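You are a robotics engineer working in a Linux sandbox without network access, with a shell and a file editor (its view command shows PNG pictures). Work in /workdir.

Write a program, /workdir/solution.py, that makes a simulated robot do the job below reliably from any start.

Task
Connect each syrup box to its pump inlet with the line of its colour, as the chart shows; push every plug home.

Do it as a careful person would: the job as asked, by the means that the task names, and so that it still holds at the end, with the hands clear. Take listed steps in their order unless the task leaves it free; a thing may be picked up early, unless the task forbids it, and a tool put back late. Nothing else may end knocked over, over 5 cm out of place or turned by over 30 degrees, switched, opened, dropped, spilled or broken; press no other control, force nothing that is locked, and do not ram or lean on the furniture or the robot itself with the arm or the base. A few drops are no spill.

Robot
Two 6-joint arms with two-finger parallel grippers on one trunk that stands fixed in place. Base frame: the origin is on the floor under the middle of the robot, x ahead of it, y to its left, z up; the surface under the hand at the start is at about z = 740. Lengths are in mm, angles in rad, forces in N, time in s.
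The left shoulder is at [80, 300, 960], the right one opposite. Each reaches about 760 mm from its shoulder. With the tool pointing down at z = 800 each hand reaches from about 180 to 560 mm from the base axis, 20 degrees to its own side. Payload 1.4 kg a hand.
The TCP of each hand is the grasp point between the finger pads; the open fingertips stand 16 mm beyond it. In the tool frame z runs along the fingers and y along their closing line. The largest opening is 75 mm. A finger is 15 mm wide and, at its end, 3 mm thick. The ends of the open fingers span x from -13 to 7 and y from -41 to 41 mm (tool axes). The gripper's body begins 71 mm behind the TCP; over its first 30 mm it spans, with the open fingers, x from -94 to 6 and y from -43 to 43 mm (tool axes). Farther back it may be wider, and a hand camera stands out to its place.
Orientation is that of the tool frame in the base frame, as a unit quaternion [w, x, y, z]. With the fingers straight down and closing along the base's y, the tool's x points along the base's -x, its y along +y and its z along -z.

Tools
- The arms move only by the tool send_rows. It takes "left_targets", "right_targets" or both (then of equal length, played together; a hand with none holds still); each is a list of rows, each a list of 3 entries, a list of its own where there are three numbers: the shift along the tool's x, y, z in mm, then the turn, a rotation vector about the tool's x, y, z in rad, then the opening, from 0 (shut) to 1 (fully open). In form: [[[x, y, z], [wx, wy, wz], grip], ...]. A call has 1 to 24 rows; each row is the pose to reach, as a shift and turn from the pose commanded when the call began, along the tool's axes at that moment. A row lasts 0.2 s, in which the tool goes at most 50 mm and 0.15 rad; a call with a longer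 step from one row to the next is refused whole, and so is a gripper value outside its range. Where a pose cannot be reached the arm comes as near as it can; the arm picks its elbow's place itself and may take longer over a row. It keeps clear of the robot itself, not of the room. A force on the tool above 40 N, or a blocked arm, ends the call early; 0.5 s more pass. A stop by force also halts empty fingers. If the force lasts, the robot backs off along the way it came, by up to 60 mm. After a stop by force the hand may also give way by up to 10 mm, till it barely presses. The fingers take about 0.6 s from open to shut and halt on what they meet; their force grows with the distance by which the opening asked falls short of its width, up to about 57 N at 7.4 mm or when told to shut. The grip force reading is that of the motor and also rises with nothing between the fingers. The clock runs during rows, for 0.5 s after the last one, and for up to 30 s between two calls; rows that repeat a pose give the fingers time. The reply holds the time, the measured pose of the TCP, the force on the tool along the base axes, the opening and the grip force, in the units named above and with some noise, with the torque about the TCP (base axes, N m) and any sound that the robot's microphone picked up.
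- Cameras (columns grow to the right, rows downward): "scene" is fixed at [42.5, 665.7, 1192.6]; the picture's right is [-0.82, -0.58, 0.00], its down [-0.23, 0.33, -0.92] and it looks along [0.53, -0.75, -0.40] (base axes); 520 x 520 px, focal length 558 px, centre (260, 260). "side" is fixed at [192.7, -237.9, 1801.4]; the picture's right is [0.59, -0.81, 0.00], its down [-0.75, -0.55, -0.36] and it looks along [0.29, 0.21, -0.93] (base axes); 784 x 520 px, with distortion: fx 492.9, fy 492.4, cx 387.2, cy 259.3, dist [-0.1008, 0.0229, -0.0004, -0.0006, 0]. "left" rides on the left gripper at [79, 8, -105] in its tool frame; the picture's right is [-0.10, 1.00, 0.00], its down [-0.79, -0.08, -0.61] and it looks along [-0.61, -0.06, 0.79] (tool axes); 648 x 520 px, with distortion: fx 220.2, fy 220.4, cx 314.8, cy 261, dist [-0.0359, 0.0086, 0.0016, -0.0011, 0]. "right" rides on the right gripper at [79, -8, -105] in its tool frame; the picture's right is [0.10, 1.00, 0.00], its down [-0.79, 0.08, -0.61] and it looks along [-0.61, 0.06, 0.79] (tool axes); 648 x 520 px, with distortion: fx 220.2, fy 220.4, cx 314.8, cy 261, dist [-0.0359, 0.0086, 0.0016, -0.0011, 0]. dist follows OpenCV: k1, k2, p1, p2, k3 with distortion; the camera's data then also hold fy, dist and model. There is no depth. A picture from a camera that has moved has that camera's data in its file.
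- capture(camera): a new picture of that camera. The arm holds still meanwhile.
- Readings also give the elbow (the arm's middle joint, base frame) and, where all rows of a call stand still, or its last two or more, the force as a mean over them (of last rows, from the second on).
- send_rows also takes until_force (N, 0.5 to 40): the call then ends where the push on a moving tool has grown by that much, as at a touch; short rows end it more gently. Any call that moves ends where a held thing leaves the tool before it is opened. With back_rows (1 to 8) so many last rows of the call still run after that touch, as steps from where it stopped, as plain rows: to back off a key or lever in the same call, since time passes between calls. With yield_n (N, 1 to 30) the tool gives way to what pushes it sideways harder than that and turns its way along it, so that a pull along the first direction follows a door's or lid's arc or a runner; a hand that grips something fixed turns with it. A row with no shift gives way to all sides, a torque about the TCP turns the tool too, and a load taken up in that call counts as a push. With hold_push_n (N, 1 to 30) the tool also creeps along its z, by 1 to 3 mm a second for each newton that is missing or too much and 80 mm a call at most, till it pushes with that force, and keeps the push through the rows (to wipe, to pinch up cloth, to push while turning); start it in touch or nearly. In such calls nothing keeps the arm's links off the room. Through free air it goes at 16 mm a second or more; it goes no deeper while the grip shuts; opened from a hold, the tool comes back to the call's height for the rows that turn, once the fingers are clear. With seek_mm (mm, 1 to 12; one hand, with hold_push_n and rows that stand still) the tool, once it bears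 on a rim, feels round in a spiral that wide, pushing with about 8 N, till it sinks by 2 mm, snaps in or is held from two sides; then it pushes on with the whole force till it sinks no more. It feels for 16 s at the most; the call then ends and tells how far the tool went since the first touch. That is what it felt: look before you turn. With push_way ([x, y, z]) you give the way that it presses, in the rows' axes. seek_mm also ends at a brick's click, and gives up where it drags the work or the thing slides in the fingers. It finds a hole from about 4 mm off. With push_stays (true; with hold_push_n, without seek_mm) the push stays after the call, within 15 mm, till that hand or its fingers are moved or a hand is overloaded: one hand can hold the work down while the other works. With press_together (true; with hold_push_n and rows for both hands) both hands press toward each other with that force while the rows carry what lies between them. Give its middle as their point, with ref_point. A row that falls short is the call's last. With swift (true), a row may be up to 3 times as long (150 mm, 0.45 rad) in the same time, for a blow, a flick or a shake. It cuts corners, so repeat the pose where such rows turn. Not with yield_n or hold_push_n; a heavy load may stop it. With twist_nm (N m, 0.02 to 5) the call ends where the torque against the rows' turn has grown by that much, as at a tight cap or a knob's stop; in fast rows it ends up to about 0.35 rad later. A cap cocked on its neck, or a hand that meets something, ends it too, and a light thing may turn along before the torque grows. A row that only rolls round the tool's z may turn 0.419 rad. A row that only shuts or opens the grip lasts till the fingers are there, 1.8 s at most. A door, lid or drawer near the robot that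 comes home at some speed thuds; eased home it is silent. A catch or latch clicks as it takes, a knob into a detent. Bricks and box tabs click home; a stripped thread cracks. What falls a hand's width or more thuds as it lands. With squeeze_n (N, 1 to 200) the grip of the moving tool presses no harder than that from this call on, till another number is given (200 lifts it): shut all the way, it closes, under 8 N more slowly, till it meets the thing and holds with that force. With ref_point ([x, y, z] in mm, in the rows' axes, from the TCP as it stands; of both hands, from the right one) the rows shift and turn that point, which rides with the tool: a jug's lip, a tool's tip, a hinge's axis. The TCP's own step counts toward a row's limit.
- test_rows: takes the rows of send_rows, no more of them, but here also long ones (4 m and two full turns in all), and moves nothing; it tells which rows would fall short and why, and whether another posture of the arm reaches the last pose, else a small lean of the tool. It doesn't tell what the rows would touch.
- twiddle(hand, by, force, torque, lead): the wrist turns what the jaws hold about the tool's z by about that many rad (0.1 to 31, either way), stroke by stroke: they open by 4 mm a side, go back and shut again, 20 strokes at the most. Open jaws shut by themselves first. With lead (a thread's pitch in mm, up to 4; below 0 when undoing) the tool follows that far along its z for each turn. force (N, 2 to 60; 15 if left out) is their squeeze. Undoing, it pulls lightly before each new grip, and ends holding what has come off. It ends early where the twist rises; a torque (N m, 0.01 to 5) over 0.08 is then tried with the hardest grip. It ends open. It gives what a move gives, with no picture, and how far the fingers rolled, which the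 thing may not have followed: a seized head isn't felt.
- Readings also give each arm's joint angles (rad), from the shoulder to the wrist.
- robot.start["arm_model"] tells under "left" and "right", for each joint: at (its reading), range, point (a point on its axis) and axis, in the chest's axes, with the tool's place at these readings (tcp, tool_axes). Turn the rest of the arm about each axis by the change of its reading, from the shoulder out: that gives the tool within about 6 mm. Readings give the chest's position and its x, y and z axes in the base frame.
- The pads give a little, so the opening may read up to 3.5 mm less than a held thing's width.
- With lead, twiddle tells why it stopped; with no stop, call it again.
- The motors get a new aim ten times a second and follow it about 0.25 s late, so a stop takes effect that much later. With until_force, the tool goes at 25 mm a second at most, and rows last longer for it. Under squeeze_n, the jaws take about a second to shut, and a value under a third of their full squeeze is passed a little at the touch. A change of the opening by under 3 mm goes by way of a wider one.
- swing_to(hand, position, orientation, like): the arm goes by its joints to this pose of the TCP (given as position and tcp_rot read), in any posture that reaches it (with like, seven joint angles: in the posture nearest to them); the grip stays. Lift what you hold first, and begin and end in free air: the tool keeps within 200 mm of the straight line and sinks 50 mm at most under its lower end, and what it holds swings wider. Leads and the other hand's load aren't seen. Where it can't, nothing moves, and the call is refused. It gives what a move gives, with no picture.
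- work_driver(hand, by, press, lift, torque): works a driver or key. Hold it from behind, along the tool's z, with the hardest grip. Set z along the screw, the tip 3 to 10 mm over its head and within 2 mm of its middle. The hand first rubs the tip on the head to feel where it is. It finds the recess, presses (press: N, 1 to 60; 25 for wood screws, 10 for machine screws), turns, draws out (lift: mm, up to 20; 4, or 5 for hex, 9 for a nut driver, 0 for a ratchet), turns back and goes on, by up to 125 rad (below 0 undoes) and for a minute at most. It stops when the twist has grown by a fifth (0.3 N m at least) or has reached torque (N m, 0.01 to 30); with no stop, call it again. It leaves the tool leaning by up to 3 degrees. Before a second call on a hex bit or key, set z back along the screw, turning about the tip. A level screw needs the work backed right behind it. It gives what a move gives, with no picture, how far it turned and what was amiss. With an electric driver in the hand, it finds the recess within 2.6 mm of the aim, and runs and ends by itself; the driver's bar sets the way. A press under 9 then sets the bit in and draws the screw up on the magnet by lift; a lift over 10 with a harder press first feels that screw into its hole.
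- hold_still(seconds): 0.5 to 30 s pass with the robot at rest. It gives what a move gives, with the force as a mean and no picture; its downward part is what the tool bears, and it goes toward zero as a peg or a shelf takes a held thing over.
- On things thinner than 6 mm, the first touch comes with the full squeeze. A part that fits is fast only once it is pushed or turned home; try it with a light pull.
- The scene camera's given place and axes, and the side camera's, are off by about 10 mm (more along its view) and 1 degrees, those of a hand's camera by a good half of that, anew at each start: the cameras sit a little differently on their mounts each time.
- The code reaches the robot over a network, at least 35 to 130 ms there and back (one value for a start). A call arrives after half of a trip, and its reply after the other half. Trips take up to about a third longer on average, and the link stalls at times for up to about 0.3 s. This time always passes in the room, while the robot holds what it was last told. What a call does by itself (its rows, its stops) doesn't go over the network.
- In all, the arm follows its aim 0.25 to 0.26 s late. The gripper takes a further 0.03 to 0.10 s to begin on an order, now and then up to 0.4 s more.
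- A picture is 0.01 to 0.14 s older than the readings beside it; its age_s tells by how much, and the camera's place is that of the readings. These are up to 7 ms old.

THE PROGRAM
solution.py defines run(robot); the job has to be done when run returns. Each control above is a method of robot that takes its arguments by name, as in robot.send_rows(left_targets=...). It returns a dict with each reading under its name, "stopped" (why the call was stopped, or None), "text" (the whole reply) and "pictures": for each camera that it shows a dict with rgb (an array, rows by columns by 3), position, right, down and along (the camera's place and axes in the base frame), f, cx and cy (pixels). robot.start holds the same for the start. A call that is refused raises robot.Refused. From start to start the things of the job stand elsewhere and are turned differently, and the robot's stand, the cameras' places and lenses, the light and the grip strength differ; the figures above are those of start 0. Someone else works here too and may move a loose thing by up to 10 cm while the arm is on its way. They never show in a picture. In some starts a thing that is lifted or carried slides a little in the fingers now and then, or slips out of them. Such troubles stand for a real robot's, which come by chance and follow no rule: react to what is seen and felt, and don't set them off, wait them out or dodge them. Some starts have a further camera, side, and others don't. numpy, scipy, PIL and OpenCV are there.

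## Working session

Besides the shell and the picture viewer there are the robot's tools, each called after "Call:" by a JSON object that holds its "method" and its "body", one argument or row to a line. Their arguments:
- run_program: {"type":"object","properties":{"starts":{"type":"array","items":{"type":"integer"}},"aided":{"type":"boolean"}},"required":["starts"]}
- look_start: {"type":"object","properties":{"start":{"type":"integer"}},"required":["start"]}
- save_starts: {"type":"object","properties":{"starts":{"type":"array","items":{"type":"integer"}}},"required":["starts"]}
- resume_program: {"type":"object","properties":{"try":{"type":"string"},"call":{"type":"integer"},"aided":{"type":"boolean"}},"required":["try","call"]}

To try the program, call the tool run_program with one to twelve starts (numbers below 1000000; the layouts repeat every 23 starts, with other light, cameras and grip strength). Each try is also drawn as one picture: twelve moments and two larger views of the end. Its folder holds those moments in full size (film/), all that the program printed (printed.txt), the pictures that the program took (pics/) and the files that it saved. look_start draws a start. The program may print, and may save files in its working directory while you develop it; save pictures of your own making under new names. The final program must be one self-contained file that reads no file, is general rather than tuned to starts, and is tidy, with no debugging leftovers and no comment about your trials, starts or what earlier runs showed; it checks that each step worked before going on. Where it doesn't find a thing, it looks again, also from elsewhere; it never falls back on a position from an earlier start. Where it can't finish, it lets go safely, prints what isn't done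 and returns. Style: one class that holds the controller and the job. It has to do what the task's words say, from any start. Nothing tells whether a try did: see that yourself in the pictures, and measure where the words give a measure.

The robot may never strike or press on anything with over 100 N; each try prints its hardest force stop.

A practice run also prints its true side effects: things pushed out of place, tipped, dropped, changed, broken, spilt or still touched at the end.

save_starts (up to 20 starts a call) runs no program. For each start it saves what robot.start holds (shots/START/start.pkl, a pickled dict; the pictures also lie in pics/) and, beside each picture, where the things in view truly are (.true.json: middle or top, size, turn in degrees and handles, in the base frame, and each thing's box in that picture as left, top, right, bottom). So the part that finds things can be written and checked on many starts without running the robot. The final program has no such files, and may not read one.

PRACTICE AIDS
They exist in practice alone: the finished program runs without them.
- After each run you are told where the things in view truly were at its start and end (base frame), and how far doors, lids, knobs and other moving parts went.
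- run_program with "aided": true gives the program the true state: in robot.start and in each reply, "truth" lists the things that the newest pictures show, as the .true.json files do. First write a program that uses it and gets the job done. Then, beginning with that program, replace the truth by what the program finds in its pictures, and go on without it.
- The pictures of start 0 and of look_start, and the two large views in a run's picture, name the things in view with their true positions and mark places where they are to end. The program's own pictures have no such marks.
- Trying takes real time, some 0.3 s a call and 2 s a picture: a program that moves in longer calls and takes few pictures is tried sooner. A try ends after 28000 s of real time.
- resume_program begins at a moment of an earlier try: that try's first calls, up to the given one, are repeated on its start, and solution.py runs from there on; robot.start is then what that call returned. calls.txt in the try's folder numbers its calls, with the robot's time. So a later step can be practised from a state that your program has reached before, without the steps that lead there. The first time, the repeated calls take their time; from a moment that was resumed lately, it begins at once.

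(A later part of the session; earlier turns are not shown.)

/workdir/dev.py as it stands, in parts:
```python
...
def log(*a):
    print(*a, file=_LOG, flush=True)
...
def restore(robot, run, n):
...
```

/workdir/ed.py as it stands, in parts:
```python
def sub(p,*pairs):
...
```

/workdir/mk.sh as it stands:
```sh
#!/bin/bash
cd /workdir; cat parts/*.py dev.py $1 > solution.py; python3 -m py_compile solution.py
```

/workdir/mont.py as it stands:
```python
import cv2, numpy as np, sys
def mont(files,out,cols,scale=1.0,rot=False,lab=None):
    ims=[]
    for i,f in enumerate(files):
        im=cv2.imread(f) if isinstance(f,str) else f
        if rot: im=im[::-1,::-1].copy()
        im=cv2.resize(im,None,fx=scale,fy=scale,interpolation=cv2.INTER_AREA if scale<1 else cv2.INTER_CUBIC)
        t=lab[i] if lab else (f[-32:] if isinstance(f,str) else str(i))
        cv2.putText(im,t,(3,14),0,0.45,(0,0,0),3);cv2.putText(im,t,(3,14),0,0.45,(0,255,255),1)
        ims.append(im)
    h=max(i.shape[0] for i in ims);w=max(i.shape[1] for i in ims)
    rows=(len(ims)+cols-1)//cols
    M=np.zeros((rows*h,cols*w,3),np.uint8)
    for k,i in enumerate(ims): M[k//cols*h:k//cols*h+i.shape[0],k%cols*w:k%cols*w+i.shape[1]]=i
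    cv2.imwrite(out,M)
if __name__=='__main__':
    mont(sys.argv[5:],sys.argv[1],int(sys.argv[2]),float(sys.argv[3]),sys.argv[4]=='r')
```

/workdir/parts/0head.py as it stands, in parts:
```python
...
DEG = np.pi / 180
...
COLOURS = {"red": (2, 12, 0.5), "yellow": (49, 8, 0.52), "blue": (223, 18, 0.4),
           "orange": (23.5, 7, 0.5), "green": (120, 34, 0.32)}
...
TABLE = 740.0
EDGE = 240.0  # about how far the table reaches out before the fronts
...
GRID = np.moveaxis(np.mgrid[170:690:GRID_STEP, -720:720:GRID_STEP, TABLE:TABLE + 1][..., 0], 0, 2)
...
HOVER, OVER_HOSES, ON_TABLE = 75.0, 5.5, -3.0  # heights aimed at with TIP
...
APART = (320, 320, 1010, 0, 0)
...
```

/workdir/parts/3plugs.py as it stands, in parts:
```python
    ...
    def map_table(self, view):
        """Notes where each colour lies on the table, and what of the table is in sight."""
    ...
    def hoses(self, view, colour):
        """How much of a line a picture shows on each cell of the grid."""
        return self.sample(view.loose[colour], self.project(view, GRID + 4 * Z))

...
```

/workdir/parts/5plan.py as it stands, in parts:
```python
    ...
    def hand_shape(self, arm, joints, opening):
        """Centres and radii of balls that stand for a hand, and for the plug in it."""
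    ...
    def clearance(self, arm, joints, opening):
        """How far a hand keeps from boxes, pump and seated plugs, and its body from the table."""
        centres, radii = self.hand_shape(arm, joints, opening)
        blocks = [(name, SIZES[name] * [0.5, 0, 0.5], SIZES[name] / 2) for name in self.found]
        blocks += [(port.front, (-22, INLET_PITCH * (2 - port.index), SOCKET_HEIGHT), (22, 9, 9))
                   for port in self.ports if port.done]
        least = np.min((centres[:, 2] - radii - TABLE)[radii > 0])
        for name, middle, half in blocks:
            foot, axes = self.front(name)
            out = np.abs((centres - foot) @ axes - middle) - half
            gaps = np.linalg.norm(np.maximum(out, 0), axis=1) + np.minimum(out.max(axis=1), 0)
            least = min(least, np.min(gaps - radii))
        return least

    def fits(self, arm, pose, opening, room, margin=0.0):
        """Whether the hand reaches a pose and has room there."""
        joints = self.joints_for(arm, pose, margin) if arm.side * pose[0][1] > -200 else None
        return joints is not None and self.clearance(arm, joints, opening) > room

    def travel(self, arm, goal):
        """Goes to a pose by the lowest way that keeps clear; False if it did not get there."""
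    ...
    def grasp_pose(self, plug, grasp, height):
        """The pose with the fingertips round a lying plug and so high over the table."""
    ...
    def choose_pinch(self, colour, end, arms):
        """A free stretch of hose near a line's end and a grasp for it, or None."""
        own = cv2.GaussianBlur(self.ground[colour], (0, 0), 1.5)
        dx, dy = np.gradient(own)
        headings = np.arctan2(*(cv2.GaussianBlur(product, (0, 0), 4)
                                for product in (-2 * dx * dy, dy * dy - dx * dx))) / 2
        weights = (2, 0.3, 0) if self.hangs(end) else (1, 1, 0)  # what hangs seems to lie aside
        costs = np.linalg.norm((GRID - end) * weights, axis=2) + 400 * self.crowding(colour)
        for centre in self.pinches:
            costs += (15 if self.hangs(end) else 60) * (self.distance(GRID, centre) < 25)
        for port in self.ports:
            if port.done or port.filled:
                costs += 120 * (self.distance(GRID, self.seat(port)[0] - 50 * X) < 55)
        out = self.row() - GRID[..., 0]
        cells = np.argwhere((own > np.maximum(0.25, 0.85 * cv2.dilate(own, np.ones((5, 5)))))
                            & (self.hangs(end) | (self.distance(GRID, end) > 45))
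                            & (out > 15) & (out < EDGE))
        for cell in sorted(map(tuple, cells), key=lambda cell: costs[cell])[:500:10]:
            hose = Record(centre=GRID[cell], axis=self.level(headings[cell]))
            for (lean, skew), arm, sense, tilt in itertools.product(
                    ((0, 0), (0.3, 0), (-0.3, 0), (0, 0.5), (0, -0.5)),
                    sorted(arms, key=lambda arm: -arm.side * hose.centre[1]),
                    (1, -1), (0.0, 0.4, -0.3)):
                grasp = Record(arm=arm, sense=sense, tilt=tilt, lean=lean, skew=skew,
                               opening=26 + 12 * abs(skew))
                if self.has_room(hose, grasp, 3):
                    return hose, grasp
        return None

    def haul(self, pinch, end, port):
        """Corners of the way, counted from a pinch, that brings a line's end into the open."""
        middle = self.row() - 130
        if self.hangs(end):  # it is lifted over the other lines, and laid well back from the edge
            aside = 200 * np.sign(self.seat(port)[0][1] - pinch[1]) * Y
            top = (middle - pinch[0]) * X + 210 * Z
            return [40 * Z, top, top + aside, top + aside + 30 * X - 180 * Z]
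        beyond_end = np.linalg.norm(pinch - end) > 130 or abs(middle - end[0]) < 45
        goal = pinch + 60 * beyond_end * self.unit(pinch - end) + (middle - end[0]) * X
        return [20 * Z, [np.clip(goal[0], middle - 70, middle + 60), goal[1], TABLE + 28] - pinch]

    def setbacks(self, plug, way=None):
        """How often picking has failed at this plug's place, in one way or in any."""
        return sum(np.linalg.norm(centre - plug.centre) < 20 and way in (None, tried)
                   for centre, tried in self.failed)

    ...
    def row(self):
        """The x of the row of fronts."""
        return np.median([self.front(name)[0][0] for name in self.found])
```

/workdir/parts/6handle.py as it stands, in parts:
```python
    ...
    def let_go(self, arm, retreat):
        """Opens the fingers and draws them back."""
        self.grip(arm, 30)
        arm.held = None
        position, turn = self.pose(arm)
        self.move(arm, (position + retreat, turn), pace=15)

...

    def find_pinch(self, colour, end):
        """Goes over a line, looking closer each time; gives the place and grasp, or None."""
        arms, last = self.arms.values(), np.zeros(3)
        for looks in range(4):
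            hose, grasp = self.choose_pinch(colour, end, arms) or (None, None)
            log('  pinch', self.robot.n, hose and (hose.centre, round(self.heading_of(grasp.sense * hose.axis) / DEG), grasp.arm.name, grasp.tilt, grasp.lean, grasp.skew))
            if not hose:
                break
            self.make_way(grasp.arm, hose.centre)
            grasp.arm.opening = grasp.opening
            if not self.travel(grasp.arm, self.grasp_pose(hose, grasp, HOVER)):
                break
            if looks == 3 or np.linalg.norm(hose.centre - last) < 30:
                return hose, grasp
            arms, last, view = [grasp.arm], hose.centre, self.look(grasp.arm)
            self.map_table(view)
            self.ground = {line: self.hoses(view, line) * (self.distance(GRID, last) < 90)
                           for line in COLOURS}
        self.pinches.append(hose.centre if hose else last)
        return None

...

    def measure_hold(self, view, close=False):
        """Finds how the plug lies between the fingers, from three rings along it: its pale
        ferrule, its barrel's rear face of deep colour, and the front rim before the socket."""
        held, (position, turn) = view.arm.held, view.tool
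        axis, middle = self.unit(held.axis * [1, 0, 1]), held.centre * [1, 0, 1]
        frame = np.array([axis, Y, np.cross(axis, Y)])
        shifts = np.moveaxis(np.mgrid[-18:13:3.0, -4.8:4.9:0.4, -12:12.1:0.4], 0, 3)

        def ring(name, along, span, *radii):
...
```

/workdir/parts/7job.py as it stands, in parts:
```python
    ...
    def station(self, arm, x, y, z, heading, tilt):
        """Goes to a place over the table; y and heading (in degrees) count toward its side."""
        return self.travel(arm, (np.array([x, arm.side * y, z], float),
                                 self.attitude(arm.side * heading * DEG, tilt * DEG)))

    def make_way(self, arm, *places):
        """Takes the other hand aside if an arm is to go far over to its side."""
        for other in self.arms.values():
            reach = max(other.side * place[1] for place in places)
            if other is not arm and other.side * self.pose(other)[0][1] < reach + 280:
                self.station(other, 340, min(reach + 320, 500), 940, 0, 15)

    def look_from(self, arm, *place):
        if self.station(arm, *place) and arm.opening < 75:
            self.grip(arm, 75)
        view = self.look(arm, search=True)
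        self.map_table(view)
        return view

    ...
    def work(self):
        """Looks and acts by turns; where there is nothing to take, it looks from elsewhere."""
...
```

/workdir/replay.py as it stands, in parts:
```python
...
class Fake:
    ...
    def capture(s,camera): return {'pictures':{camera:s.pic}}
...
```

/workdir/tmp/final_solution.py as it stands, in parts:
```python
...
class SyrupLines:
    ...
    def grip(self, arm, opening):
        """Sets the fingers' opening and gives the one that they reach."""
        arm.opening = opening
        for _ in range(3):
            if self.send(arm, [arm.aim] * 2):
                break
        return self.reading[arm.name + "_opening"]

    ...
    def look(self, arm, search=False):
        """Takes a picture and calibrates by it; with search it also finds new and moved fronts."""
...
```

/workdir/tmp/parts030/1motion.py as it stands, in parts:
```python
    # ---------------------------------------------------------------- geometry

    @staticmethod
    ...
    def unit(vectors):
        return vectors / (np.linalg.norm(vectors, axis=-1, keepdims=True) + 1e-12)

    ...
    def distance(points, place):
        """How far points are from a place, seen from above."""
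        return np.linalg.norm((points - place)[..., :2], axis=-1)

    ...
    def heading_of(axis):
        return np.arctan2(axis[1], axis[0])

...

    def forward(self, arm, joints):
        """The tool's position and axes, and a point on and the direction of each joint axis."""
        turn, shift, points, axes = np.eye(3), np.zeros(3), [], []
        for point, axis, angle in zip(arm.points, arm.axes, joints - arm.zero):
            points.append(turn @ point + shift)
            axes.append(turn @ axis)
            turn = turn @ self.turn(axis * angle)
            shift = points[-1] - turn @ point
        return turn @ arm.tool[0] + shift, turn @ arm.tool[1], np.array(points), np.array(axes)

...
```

View /workdir/tmp/a.jpg

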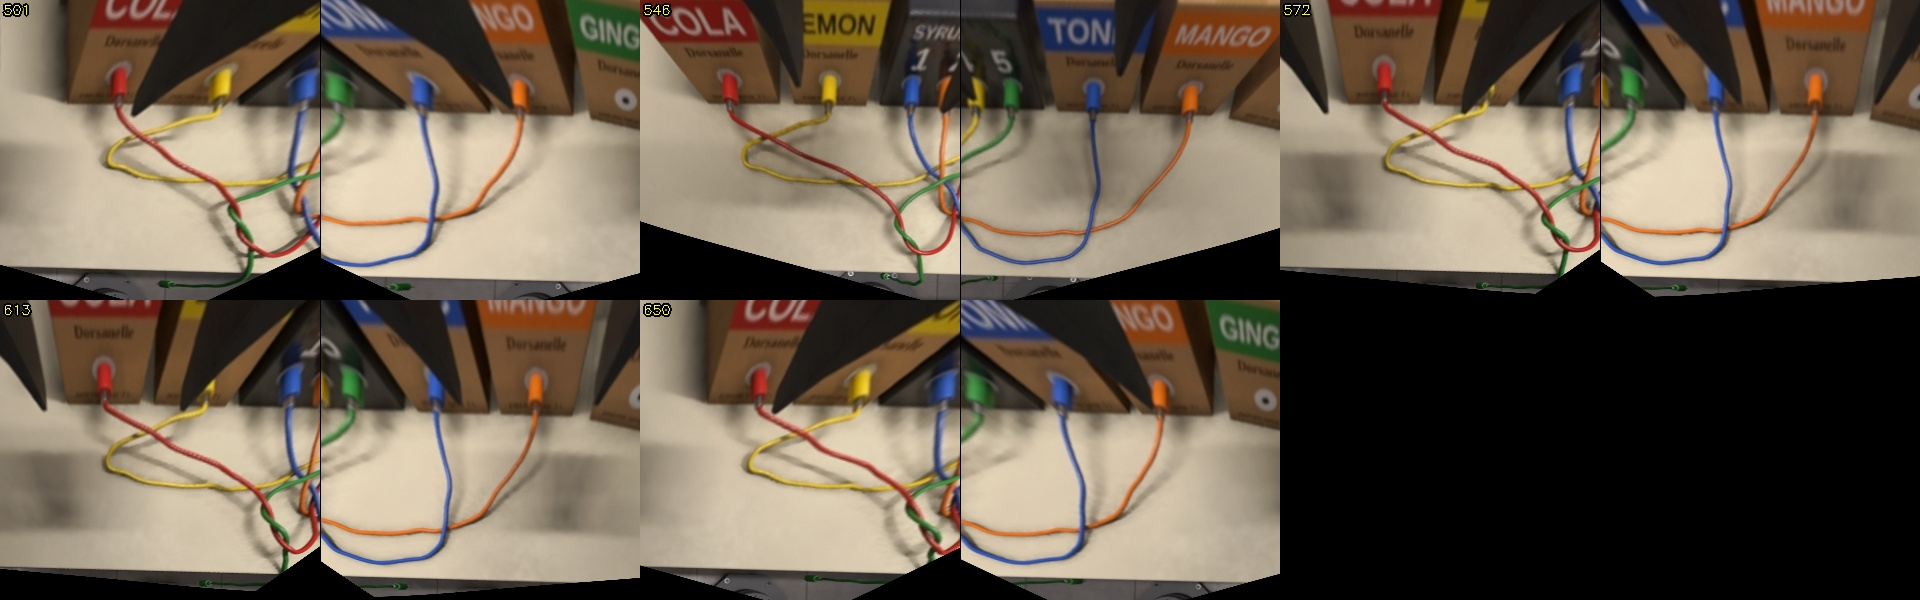

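View /workdir/runs/031_start6918/film.png

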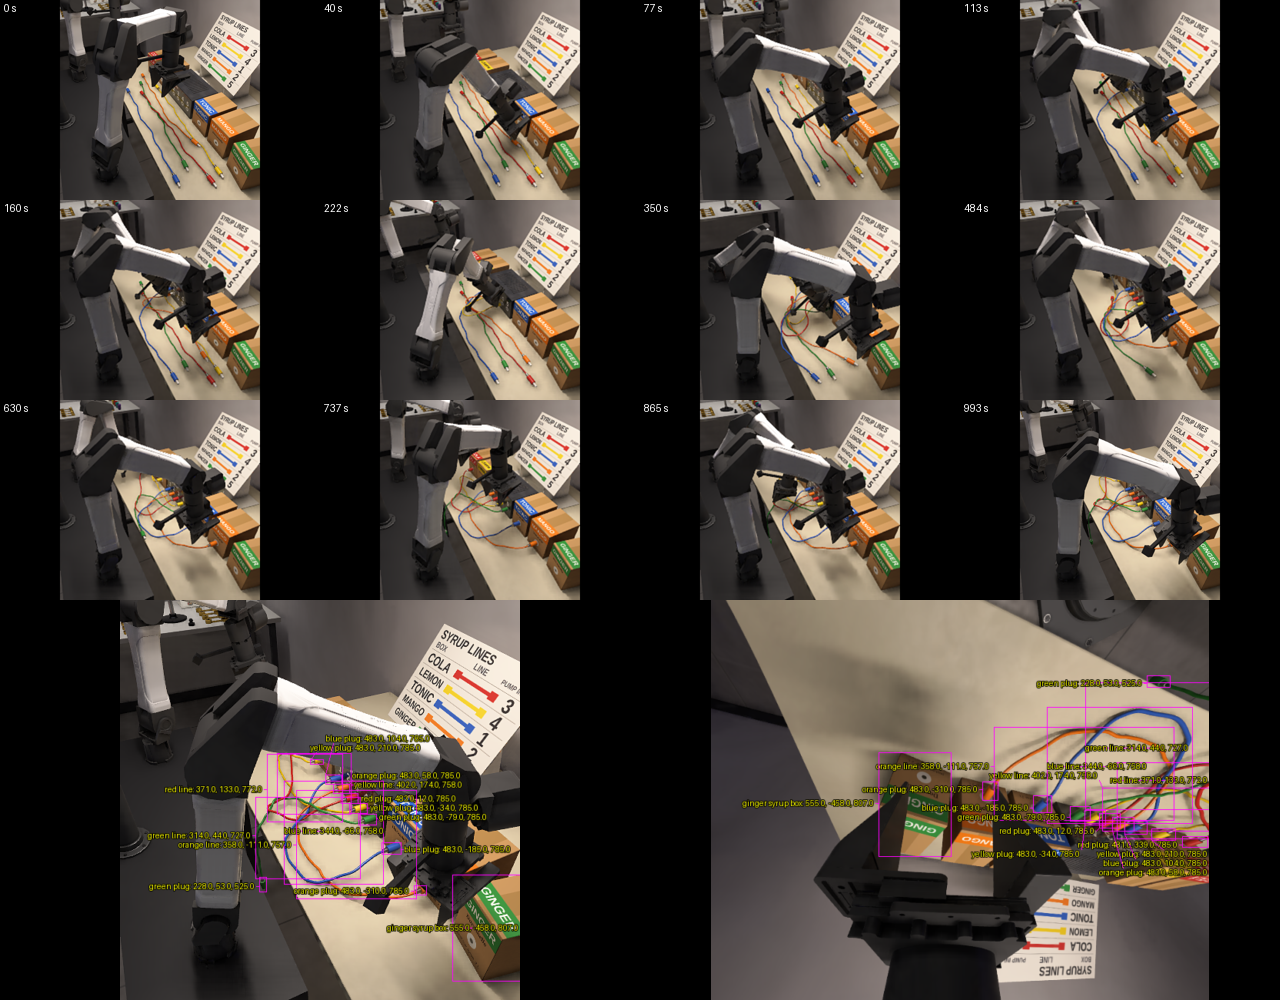

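```bash
cd /workdir && cat > e15.py <<'EOF'
def run(robot):
    r,j=restore(robot,'030_start6918',489)
    shots=[]
    def shot():
        for c in ('scene','side'):
            cv2.imwrite('shot_%02d_%s.png'%(len(shots),c),np.asarray(robot.capture(camera=c)['pictures'][c]['rgb'])[:,:,::-1])
        shots.append(1)
    draw,move,let=j.draw,j.move,j.let_go
    def d(arm,corners):
        k=[0]
        def m(*a,**kw):
            ok=move(*a,**kw); k[0]+=1
            if k[0]%4==0: shot()
            return ok
        j.move=m; draw(arm,corners); j.move=move; shot(); j.grip(arm,30); shot()
    def l(*a): let(*a); shot()
    j.draw=d; j.let_go=l
    try:
        global TIME_LIMIT
        TIME_LIMIT=j.reading['clock']+40
        j.work()
    except Exception: log(traceback.format_exc())
    log('END',j.reading['clock'],[(p.colour,p.front) for p in j.ports if not p.done])
EOF
./mk.sh e15.py
```

```text
(no output)
```

Call:
{"method": "resume_program", "body": {
  "try": "030_start6918",
  "call": 489
}}

```text
start 6918: the program ran to its end; ended at 808 s after 69 calls; force stops 0; side effects: none; picture: runs/032_start6918/film.png
truly, at the start (base frame, mm): red line middle [376.0, -122.0, 746.0]; red plug middle [357.0, 178.0, 750.0], turned -3.0 degrees; red plug middle [395.0, -423.0, 749.0], turned -178.0 degrees; yellow line middle [453.0, -104.0, 744.0]; yellow plug middle [460.0, 198.0, 749.0], turned -1.0 degrees; yellow plug middle [443.0, -406.0, 749.0], turned 178.0 degrees; blue line middle [286.0, -64.0, 744.0]; blue plug middle [293.0, 238.0, 749.0], turned 6.0 degrees; blue plug middle [280.0, -366.0, 749.0], turned 1.0 degrees; orange line middle [415.0, 49.0, 744.0]; orange plug middle [429.0, 351.0, 749.0], turned -4.0 degrees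; orange plug middle [438.0, -249.0, 749.0], turned -165.0 degrees; green line middle [360.0, -26.0, 745.0]; green plug middle [387.0, 274.0, 749.0], turned 173.0 degrees; green plug middle [341.0, -326.0, 749.0], turned -5.0 degrees; tonic syrup box middle [570.0, -185.0, 807.0], turned -90.0 degrees
truly, at the end (base frame, mm): red line middle [367.0, 131.0, 773.0]; red plug middle [481.0, 339.0, 785.0], turned -87.0 degrees; red plug middle [483.0, 12.0, 785.0], turned -92.0 degrees; yellow line middle [406.0, 176.0, 758.0]; yellow plug middle [483.0, 210.0, 785.0], turned 88.0 degrees; yellow plug middle [483.0, -34.0, 785.0], turned 103.0 degrees; blue line middle [346.0, -70.0, 759.0]; blue plug middle [483.0, 104.0, 785.0], turned -87.0 degrees; blue plug middle [483.0, -185.0, 785.0], turned 91.0 degrees; orange line middle [357.0, -115.0, 757.0]; orange plug middle [483.0, 58.0, 785.0], turned 80.0 degrees; orange plug middle [483.0, -310.0, 785.0], turned -90.0 degrees; green line middle [305.0, 42.0, 726.0]; green plug middle [483.0, -80.0, 785.0], turned 89.0 degrees; green plug middle [199.0, 51.0, 523.0], turned -83.0 degrees; syrup pump unit middle [571.0, 12.0, 800.0], turned -90.0 degrees
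```

```bash
cd /workdir && cat > shots.py <<'EOF'
from replay import *
d=glob.glob('runs/'+sys.argv[1])[0]
fs=sorted(glob.glob(d+'/shot_*_scene.png'))
a,b,c,e=map(int,sys.argv[2:6]) if len(sys.argv)>2 else (0,520,0,520)
mont([cv2.imread(f)[a:b,c:e].copy() for f in fs],'tmp/a.jpg',4,480/(e-c))
EOF
python3 shots.py '032*' 100 400 80 380; cut -c1-150 runs/032*/log.txt
```

```text
   ? green green [211. 243. 749.] 87 0.71 None 2.0
TUG 501 green [210.81 242.89 748.96]
  pinch 501 (array([236., 108., 740.]), -22, 'left', -0.3, 0, 0)
  pinch 503 (array([236., 112., 740.]), 20, 'left', -0.3, 0, 0)
  width 4.7 [ 139.82 -200.     30.  ]
  held back [109.08 -89.54 207.54] [ -1.85  11.93 -10.97]
  held back [ 136.86 -188.87   45.14] [ 8.63 11.98 13.48]
#536   ~ heard: thud
END 807.2 [('green', 'green')]
```

View /workdir/tmp/a.jpg

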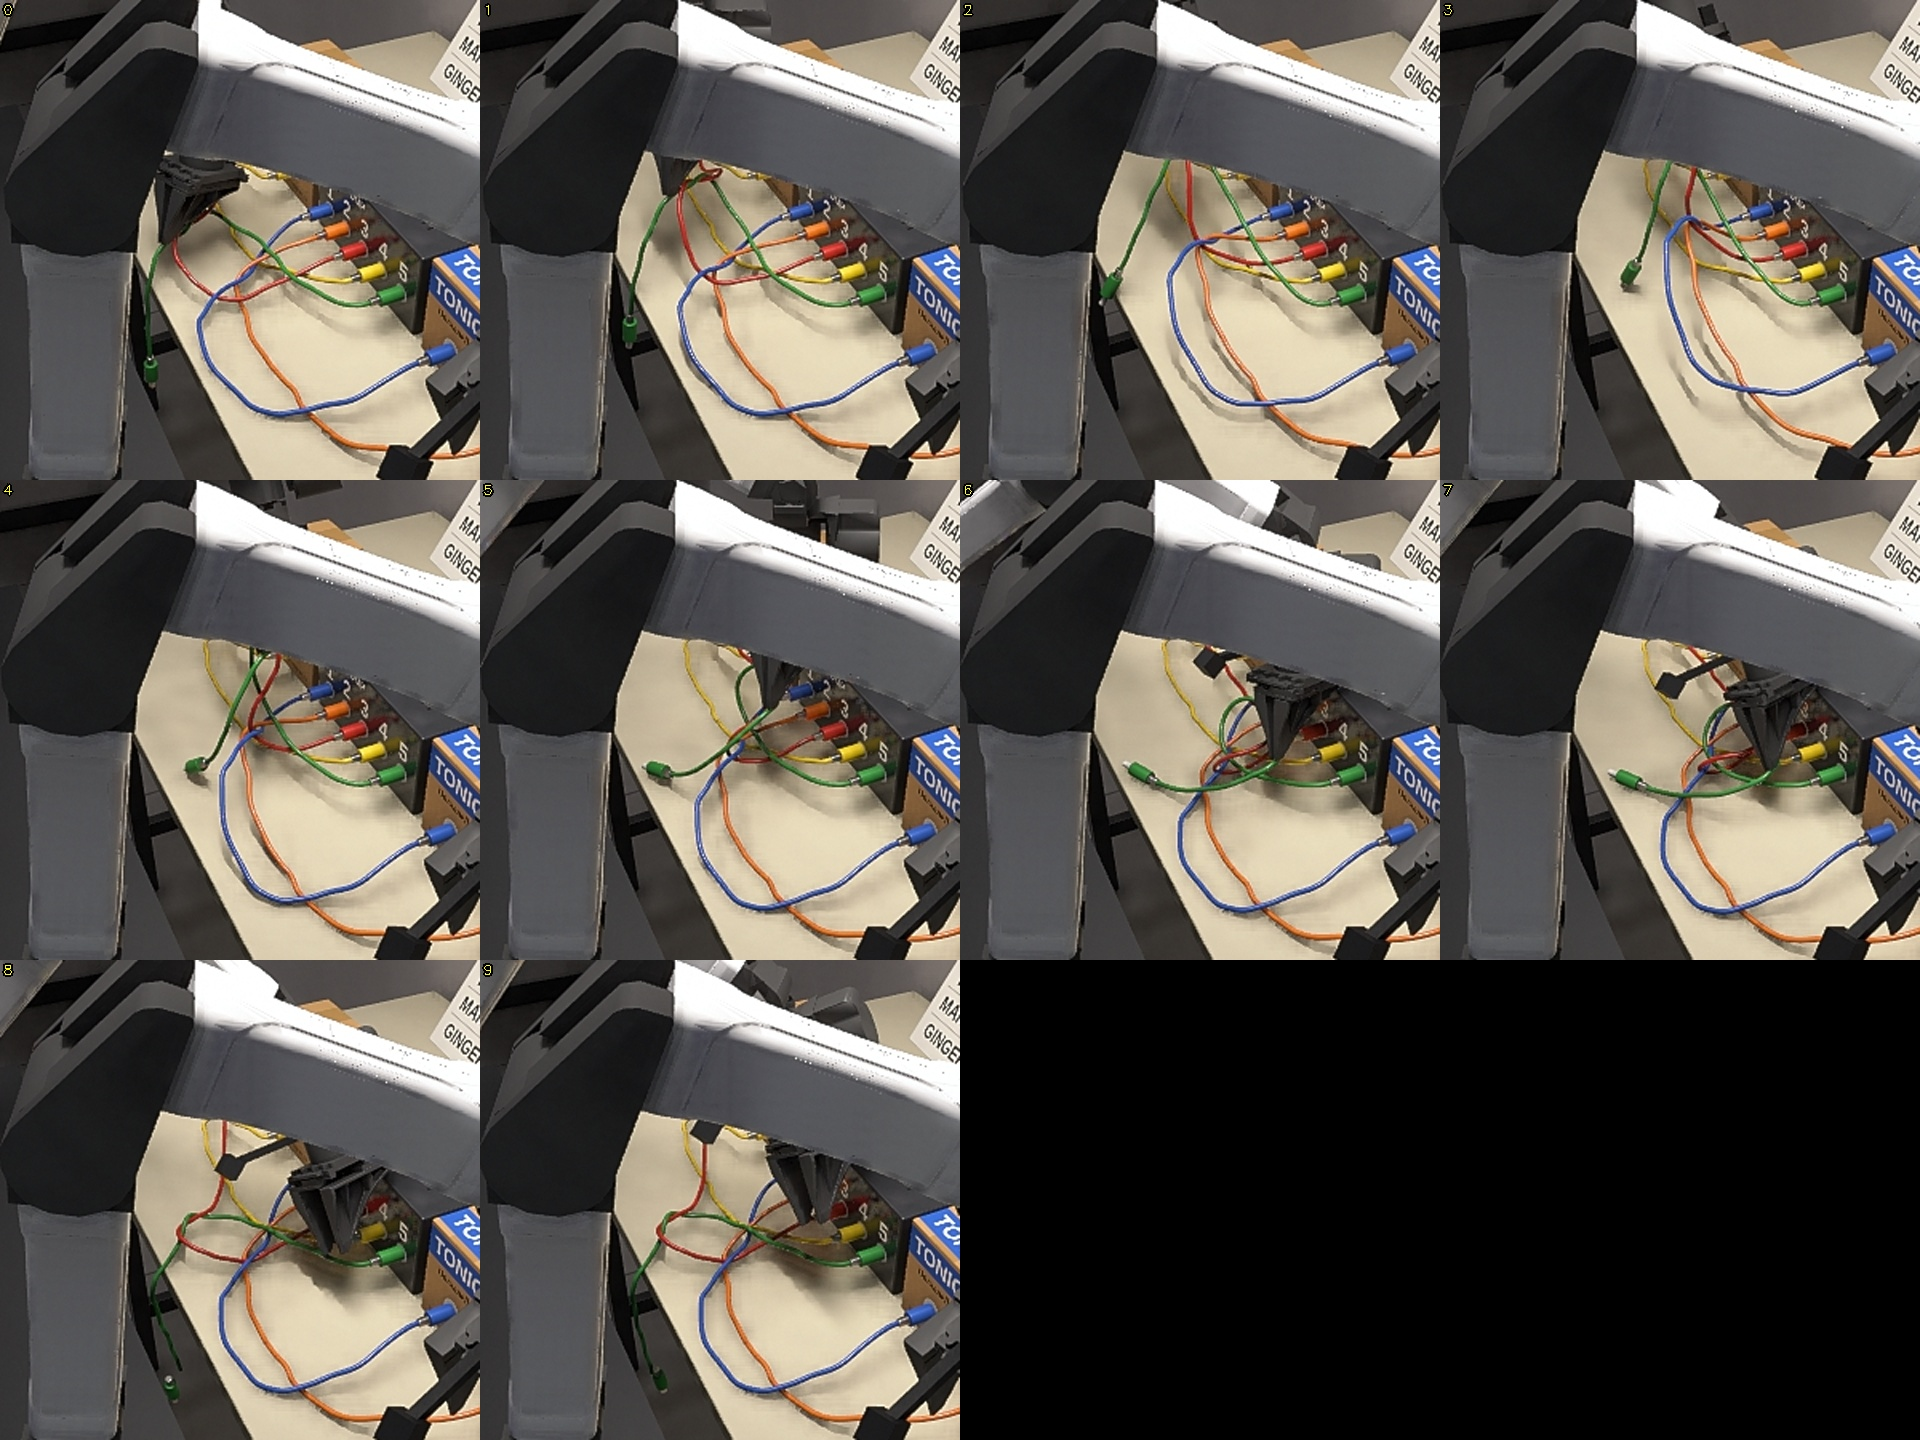

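```bash
cd /workdir && cat > /tmp/p.py <<'EOF'
from ed import sub
sub('5plan.py', ('    def haul(self', '    def setbacks(self'), '',
'''                    sorted(arms, key=lambda arm: -arm.side * hose.centre[1]),
                    (1, -1), (0.0, 0.4, -0.3)):
''','''                    sorted(arms, key=lambda arm: arm.side * hose.centre[1], reverse=not hangs),
                    (1, -1), (0.0, 0.4, -0.3)):
''',
'''        """A free stretch of hose near a line's end and a grasp for it, or None."""
        own = cv2''','''        """A free stretch of hose near a line's end and a grasp for it, or None.

        For an end that hangs down, that is at the table's edge, with the farther arm if it can.
        """
        hangs = self.hangs(end)
        own = cv2''',
'''(2, 0.3, 0) if self.hangs(end) else (1, 1, 0)  # what hangs seems to lie aside''','''(2, 0.3, 0) if hangs else (1, 1, 0)''',
'(15 if self.hangs(end) else 60)','(15 if hangs else 60)',
'''                            & (self.hangs(end) | (self.distance(GRID, end) > 45))
                            & (out > 15) & (out < EDGE))
''','''                            & (hangs | (self.distance(GRID, end) > 45)) & (out > 15) & (out < EDGE))
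''',
'''        """How far a hand keeps from boxes, pump and seated plugs, and its body from the table."""
''','''        """How far a hand keeps from boxes, pump, seated plugs and a hand that holds a hose,
        and its body from the table."""
''',
'''            least = min(least, np.min(gaps - radii))
        return least
''','''            least = min(least, np.min(gaps - radii))
        if self.other(arm).opening == 0:
            places, sizes = self.hand_shape(self.other(arm), self.other(arm).joints, 0)
            gaps = np.linalg.norm(centres - places[:, None], axis=2) - sizes[:, None] - radii
            least = min(least, gaps.min() - 25)
        return least
''')
sub('0head.py','''    # ---------------------------------------------------------------- geometry
''','''    # ---------------------------------------------------------------- geometry
''') if 0 else None
sub('1motion.py','''    def forward(self, arm, joints):''','''    def other(self, arm):
        return next(other for other in self.arms.values() if other is not arm)

    def forward(self, arm, joints):''')
sub('7job.py',('''        for other in self.arms.values():
            reach''','    def look_from('),'''        other = self.other(arm)
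        reach = max(other.side * place[1] for place in places)
        if other.opening > 0 and other.side * self.pose(other)[0][1] < reach + 280:
            self.station(other, 340, min(reach + 320, 500), 940, 0, 15)

''')
sub('6handle.py', ('    def find_pinch(self', '    def measure_hold(self'), '''    def pinch(self, colour, end, arms):
        """Pinches a line near an end, after looking closer; gives the arm that has it, or None."""
        last = np.zeros(3)
        for looks in range(4):
            hose, grasp = self.choose_pinch(colour, end, arms) or (None, None)
            log('  pinch', self.robot.n, hose and (hose.centre, round(self.heading_of(grasp.sense * hose.axis) / DEG), grasp.arm.name, grasp.tilt, grasp.lean, grasp.skew))
            if not hose:
                break
            arm, settled, last = grasp.arm, self.distance(hose.centre, last) < 30, hose.centre
            self.make_way(arm, last)
            arms, arm.opening = [arm], grasp.opening
            if not self.travel(arm, self.grasp_pose(hose, grasp, HOVER)):
                break
            if settled or looks == 3:
                self.pinches.append(last)
                way = [self.grasp_pose(hose, grasp, height) for height in (30, ON_TABLE)]
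                if self.move(arm, *way, pace=12, learn=False) and self.grip(arm, 0) > 2:
                    log('  width', self.reading[arm.name + '_opening'])
                    return arm
                return self.let_go(arm, 55 * Z)
            view = self.look(arm)
            self.map_table(view)
            self.ground = {line: self.hoses(view, line) * (self.distance(GRID, last) < 90)
                           for line in COLOURS}
        self.pinches.append(last)
        return None

    def tug(self, port, end):
        """Pinches a line near an end that cannot be taken, and draws that into the open."""
        log('TUG', self.robot.n, port.colour, end)
        arm = self.pinch(port.colour, end, self.arms.values())
        if arm and self.hangs(end):
            self.haul_up(arm, port.colour)
        elif arm:
            here, middle = self.pose(arm)[0], self.row() - 130
            beyond_end = self.distance(here, end) > 130 or abs(middle - end[0]) < 45
            x, y, _ = here + 60 * beyond_end * self.unit(here - end) + (middle - end[0]) * X
            self.draw(arm, np.clip(x, middle - 70, middle + 60), y, 24)
            self.let_go(arm, 55 * Z)

    def haul_up(self, arm, colour):
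        """Brings a hanging end onto the table hand over hand; let go, it would spring back."""
        second, y = self.other(arm), self.pose(arm)[0][1]
        aside = arm.side if arm.side * y < 60 else -arm.side
        self.draw(arm, self.row() - 100, y + 240 * aside, 150)
        if aside == arm.side:
            view = self.look_from(second, self.row() - 160, second.side * y + 150, 925, -20, 10)
            self.ground = {line: self.hoses(view, line) for line in COLOURS}
            self.pinch(colour, np.array([self.row() - EDGE - 20, y, TABLE]), [second])
        self.let_go(arm, 55 * Z)
        if second.opening == 0:
            self.station(arm, *APART)
            self.draw(second, self.row() - 120, y + 240 * second.side, 130, -0.7 * second.side)
            self.let_go(second, 55 * Z)

    def draw(self, arm, x, y, lift, yaw=0.0):
        """Lifts a pinched hose and lays it down at a place, or as near to it as it follows.

        The higher the hand goes, the more it leans toward its shoulder.
        """
        self.make_way(arm, (x, y))
        start, turn = self.pose(arm)
        goal = np.array([x, y, start[2]])
        for share, height in ((0, 20), (0.4, lift), (1, lift), (1, 15)):
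            here, corner = self.pose(arm)[0], start + share * (goal - start) + height * Z
            for place in np.linspace(here, corner, int(np.linalg.norm(corner - here) / 20) + 2)[1:]:
                turned = self.turn(yaw * Z * self.distance(place, start) / 250) @ turn
                hinge = self.unit(np.cross(place - arm.points[0], Z))
                leans = max(place[2] - start[2] - 60, 0) / 250 + np.arange(0, 0.8, 0.1)
                poses = ((place, self.turn(lean * hinge) @ turned) for lean in leans)
                pose = next((pose for pose in poses if self.fits(arm, pose, 26, -3)), None)
                if not (pose and self.move(arm, pose, pace=20, learn=False)
                        and np.linalg.norm(self.pose(arm)[0] - place) < 15):
                    log('  held back', place - start, pose and self.pose(arm)[0] - place)
                    break

''')
EOF
python3 /tmp/p.py; cat > e15.py <<'EOF'
RUN,CALL,SPAN='030_start6918',489,150
def run(robot):
    r,j=restore(robot,RUN,CALL)
    shots=[]
    def shot():
        for c in ('scene',):
            cv2.imwrite('shot_%02d_%s.png'%(len(shots),c),np.asarray(robot.capture(camera=c)['pictures'][c]['rgb'])[:,:,::-1])
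        shots.append(1)
    def wrap(f):
        def g(*a,**k):
            x=f(*a,**k); shot(); return x
        return g
    for k in ('draw','let_go','pinch'): setattr(j,k,wrap(getattr(j,k)))
    try:
        global TIME_LIMIT
        TIME_LIMIT=j.reading['clock']+SPAN
        j.work()
    except Exception: log(traceback.format_exc())
    log('END',j.reading['clock'],[(p.colour,p.front) for p in j.ports if not p.done])
EOF
./mk.sh e15.py; grep -n "opening == 0\|opening = " parts/*.py
```

```text
parts/1motion.py:248:        arm.opening = opening
parts/5plan.py:38:        if self.other(arm).opening == 0:
parts/5plan.py:54:        opening = max(arm.opening, self.reading[arm.name + "_opening"])
parts/6handle.py:20:            arm.opening = grasp.opening
parts/6handle.py:49:            grasp.opening = 26 + 17 * abs(grasp.skew)
parts/6handle.py:83:        arm.opening = 3  # shut fingers come down between hanging hoses, and then part them
parts/6handle.py:137:            arms, arm.opening = [arm], grasp.opening
parts/6handle.py:177:        if second.opening == 0:
parts/6handle.py:385:        arm.opening = 32
parts/7job.py:193:            elif arm.opening == 0:
```

Call:
{"method": "resume_program", "body": {
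  "try": "030_start6918",
  "call": 489
}}

```text
start 6918: the program ran to its end; ended at 890 s after 100 calls; force stops 0; side effects: none; picture: runs/033_start6918/film.png
truly, at the start (base frame, mm): red line middle [376.0, -122.0, 746.0]; red plug middle [357.0, 178.0, 750.0], turned -3.0 degrees; red plug middle [395.0, -423.0, 749.0], turned -178.0 degrees; yellow line middle [453.0, -104.0, 744.0]; yellow plug middle [460.0, 198.0, 749.0], turned -1.0 degrees; yellow plug middle [443.0, -406.0, 749.0], turned 178.0 degrees; blue line middle [286.0, -64.0, 744.0]; blue plug middle [293.0, 238.0, 749.0], turned 6.0 degrees; blue plug middle [280.0, -366.0, 749.0], turned 1.0 degrees; orange line middle [415.0, 49.0, 744.0]; orange plug middle [429.0, 351.0, 749.0], turned -4.0 degrees; orange plug middle [438.0, -249.0, 749.0], turned -165.0 degrees; green line middle [360.0, -26.0, 745.0]; green plug middle [387.0, 274.0, 749.0], turned 173.0 degrees; green plug middle [341.0, -326.0, 749.0], turned -5.0 degrees; tonic syrup box middle [570.0, -185.0, 807.0], turned -90.0 degrees
truly, at the end (base frame, mm): red line middle [354.0, 134.0, 767.0]; red plug middle [480.0, 335.0, 785.0], turned -85.0 degrees; red plug middle [483.0, 12.0, 785.0], turned -92.0 degrees; yellow line middle [407.0, 176.0, 758.0]; yellow plug middle [483.0, 210.0, 785.0], turned 88.0 degrees; yellow plug middle [483.0, -34.0, 785.0], turned 101.0 degrees; blue line middle [342.0, -59.0, 758.0]; blue plug middle [483.0, 104.0, 785.0], turned -86.0 degrees; blue plug middle [483.0, -185.0, 785.0], turned 91.0 degrees; orange line middle [359.0, -111.0, 757.0]; orange plug middle [483.0, 58.0, 785.0], turned 73.0 degrees; orange plug middle [483.0, -310.0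, 785.0], turned -90.0 degrees; green line middle [319.0, 63.0, 737.0]; green plug middle [483.0, -79.0, 785.0], turned 89.0 degrees; green plug middle [218.0, 69.0, 556.0], turned -118.0 degrees; cola syrup box middle [568.0, 340.0, 807.0], turned -87.0 degrees
```

```bash
cd /workdir && python3 shots.py '033*' 60 420 60 420; cut -c1-150 runs/033*/log.txt
```

```text
   ? green green [210. 227. 749.] 86 0.73 None 1.8
TUG 501 green [210.14 226.61 749.04]
  pinch 501 (array([238., 108., 740.]), -20, 'right', -0.3, 0, 0)
  pinch 503 (array([238., 116., 740.]), 19, 'right', -0.3, 0.3, 0)
  width 3.8
  held back [ 31.56 -64.58 104.46] [ 8.47 12.86 -6.3 ]
  held back [ 54.67 -85.96 107.59] [ 8.72 16.55 -5.35]
  held back [ 69.11 -86.47  93.51] [ 5.74 14.13  2.11]
  pinch 519 None
   ? green green [ 211. -150.  749.] -89 0.7 None 2.0
TUG 534 green [ 211.02 -149.51  748.92]
  pinch 534 (array([238.,  94., 740.]), -28, 'right', -0.3, 0, 0)
  pinch 536 (array([280., 134., 740.]), 48, 'right', 0.4, 0, 0)
  pinch 538 (array([238., 106., 740.]), 37, 'right', 0.0, 0.3, 0)
  pinch 540 (array([238., 104., 740.]), 41, 'right', 0.0, 0.3, 0)
  width 5.9
  held back [ 22.9  -43.65  74.76] [ 9.18 13.04 -1.97]
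  held back [ 39.58 -46.71  78.73] [ 6.58 11.88  7.35]
  held back [ 60.08 -69.02  74.24] [ 7.48 18.09  1.01]
  pinch 554 None
#555   ~ right hand out of reach, approached as far as the arm can: row 1 (row 1: the arm can't take that pose from this posture; short by 0.0 mm and 
   ? green green [214. 211. 749.] 87 0.75 None 3.7
TUG 572 green [213.82 211.25 749.03]
  pinch 572 (array([236.,  78., 740.]), -29, 'right', -0.3, 0, 0)
  pinch 574 (array([236.,  90., 740.]), 28, 'right', -0.3, 0.3, 0)
END 889.5 [('green', 'green')]
```

View /workdir/tmp/a.jpg

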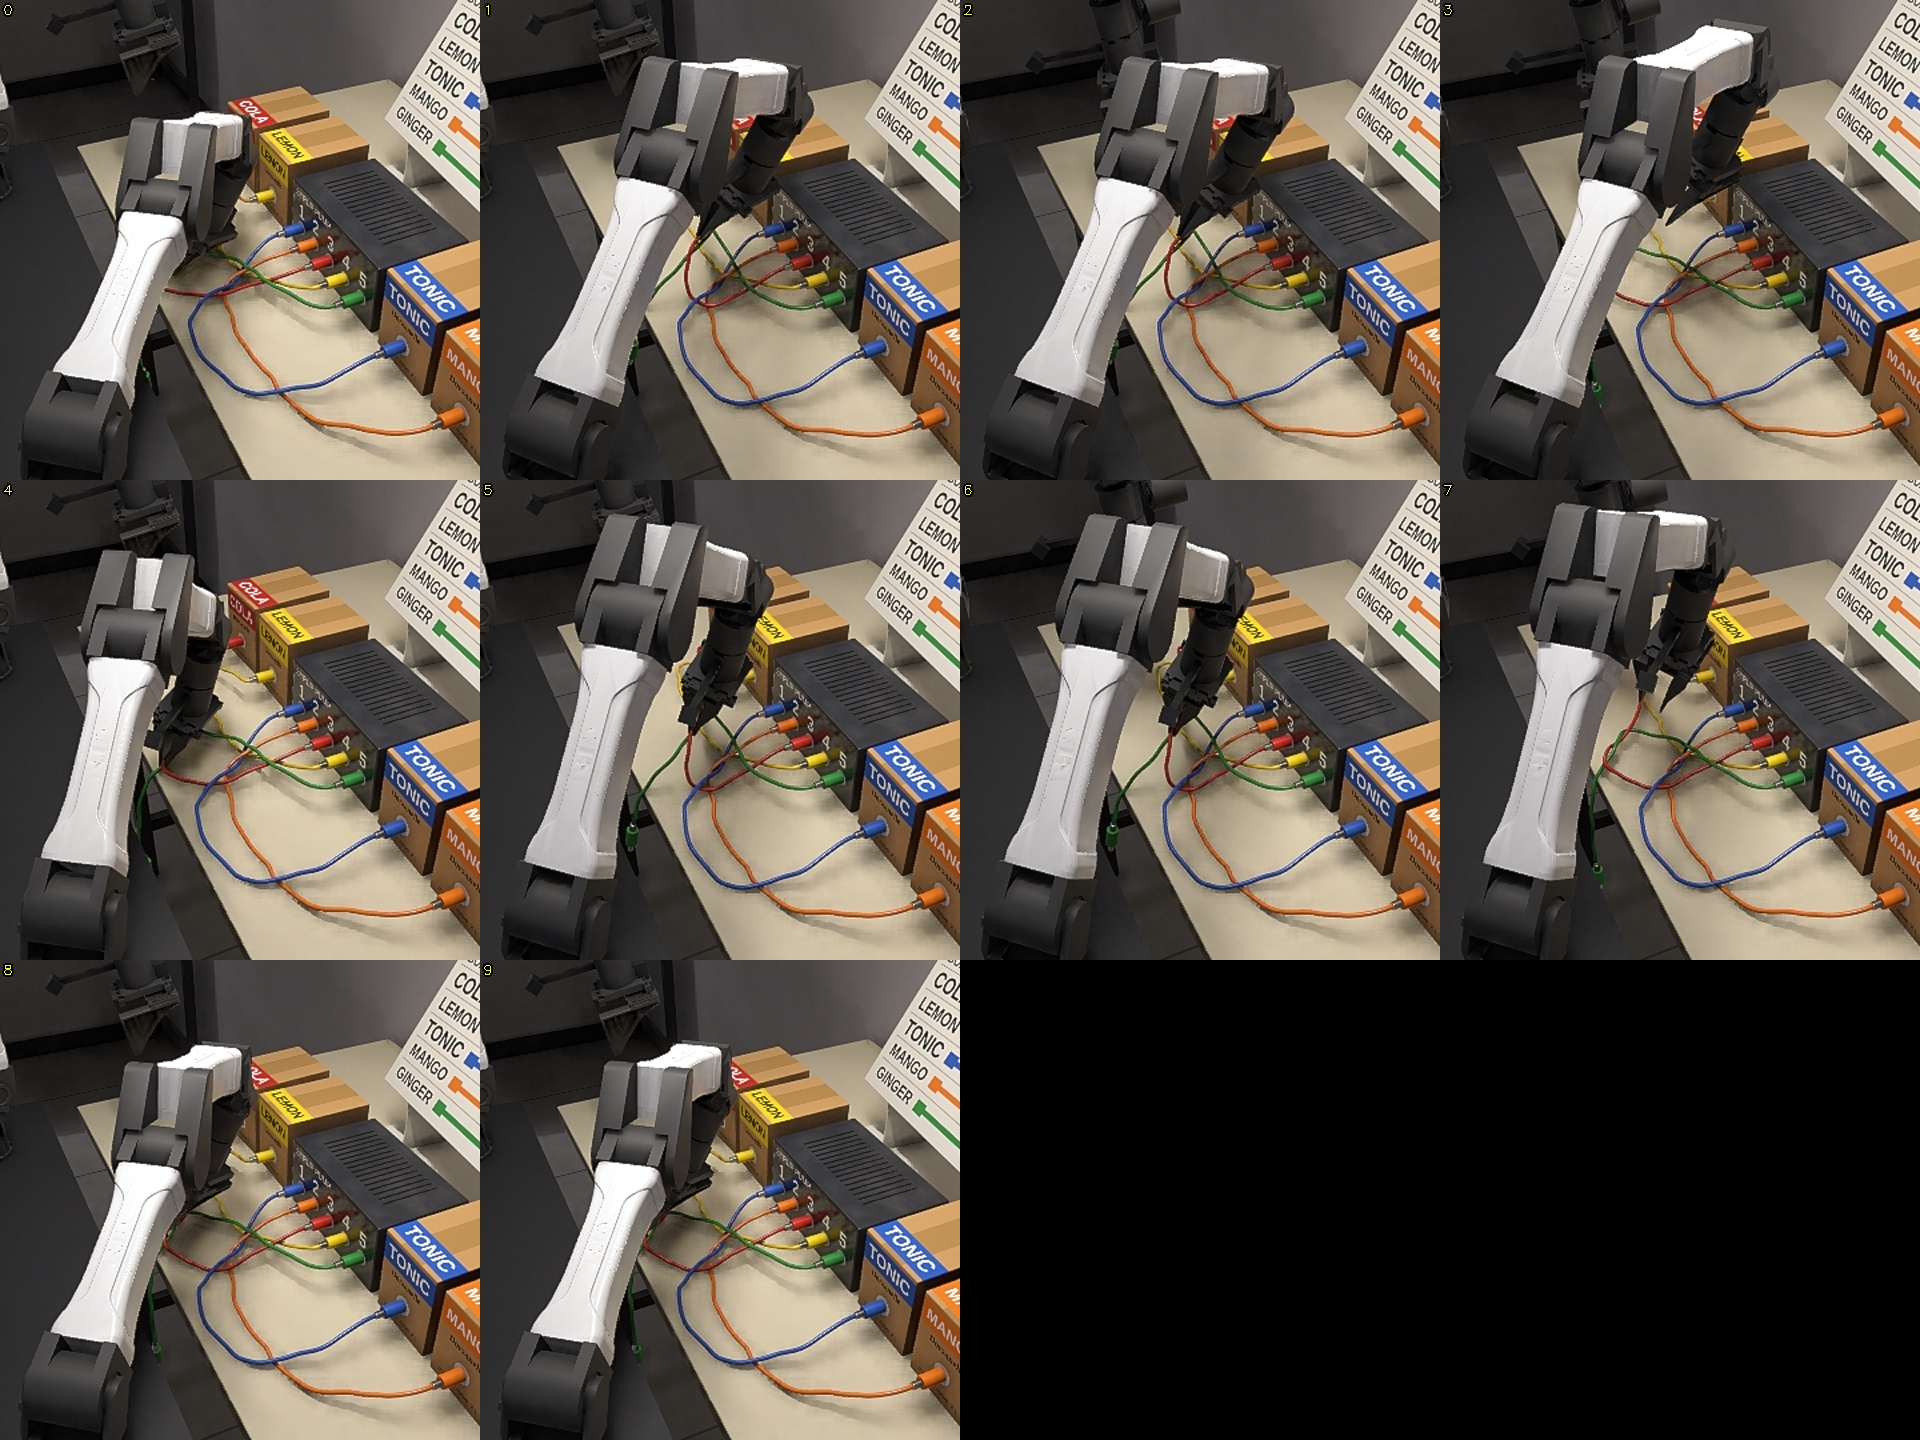

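```bash
cd /workdir && cat > /tmp/p.py <<'EOF'
from ed import sub
sub('5plan.py','''                            & (hangs | (self.distance(GRID, end) > 45)) & (out > 15) & (out < EDGE))
''','''                            & (hangs | (self.distance(GRID, end) > 45))
                            & (out > 15) & (out < EDGE + 9 * hangs))
''')
EOF
python3 /tmp/p.py; sed -i "1s/.*/RUN,CALL,SPAN='030_start6924',555,200/" e15.py; ./mk.sh e15.py
```

```text
(no output)
```

Call:
{"method": "resume_program", "body": {
  "try": "030_start6924",
  "call": 555
}}

```text
start 6924: the program ran to its end; ended at 1060 s after 134 calls; force stops 0; side effects: none; picture: runs/034_start6924/film.png
truly, at the start (base frame, mm): red line middle [416.0, 26.0, 744.0]; red plug middle [420.0, 324.0, 749.0], turned 165.0 degrees; red plug middle [383.0, -270.0, 749.0], turned -17.0 degrees; yellow line middle [496.0, 115.0, 744.0]; yellow plug middle [492.0, 418.0, 749.0], turned 1.0 degrees; yellow plug middle [498.0, -186.0, 749.0], turned -180.0 degrees; blue line middle [331.0, 138.0, 744.0]; blue plug middle [324.0, 440.0, 749.0], turned 9.0 degrees; blue plug middle [338.0, -164.0, 749.0], turned 4.0 degrees; orange line middle [433.0, 233.0, 744.0]; orange plug middle [417.0, 535.0, 749.0], turned 3.0 degrees; orange plug middle [446.0, -69.0, 749.0], turned -178.0 degrees; green line middle [421.0, 135.0, 747.0]; green plug middle [398.0, 429.0, 749.0], turned 170.0 degrees; green plug middle [528.0, -144.0, 749.0], turned 18.0 degrees; ginger syrup box middle [617.0, -295.0, 807.0], turned -91.0 degrees
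truly, at the end (base frame, mm): red line middle [417.0, 277.0, 762.0]; red plug middle [533.0, 485.0, 785.0], turned -90.0 degrees; red plug middle [533.0, 162.0, 785.0], turned 92.0 degrees; yellow line middle [388.0, 220.0, 757.0]; yellow plug middle [533.0, 360.0, 785.0], turned -88.0 degrees; yellow plug middle [533.0, 116.0, 785.0], turned 91.0 degrees; blue line middle [358.0, 97.0, 713.0]; blue plug middle [532.0, 254.0, 785.0], turned -89.0 degrees; blue plug middle [279.0, 28.0, 490.0], turned 125.0 degrees; orange line middle [410.0, 46.0, 772.0]; orange plug middle [533.0, 208.0, 785.0], turned -92.0 degrees; orange plug middle [533.0, -160.0, 785.0], turned -90.0 degrees; green line middle [452.0, -50.0, 770.0]; green plug middle [533.0, 71.0, 785.0], turned -95.0 degrees; green plug middle [532.0, -293.0, 785.0], turned 87.0 degrees; syrup pump unit middle [621.0, 163.0, 800.0], turned -90.0 degrees
```

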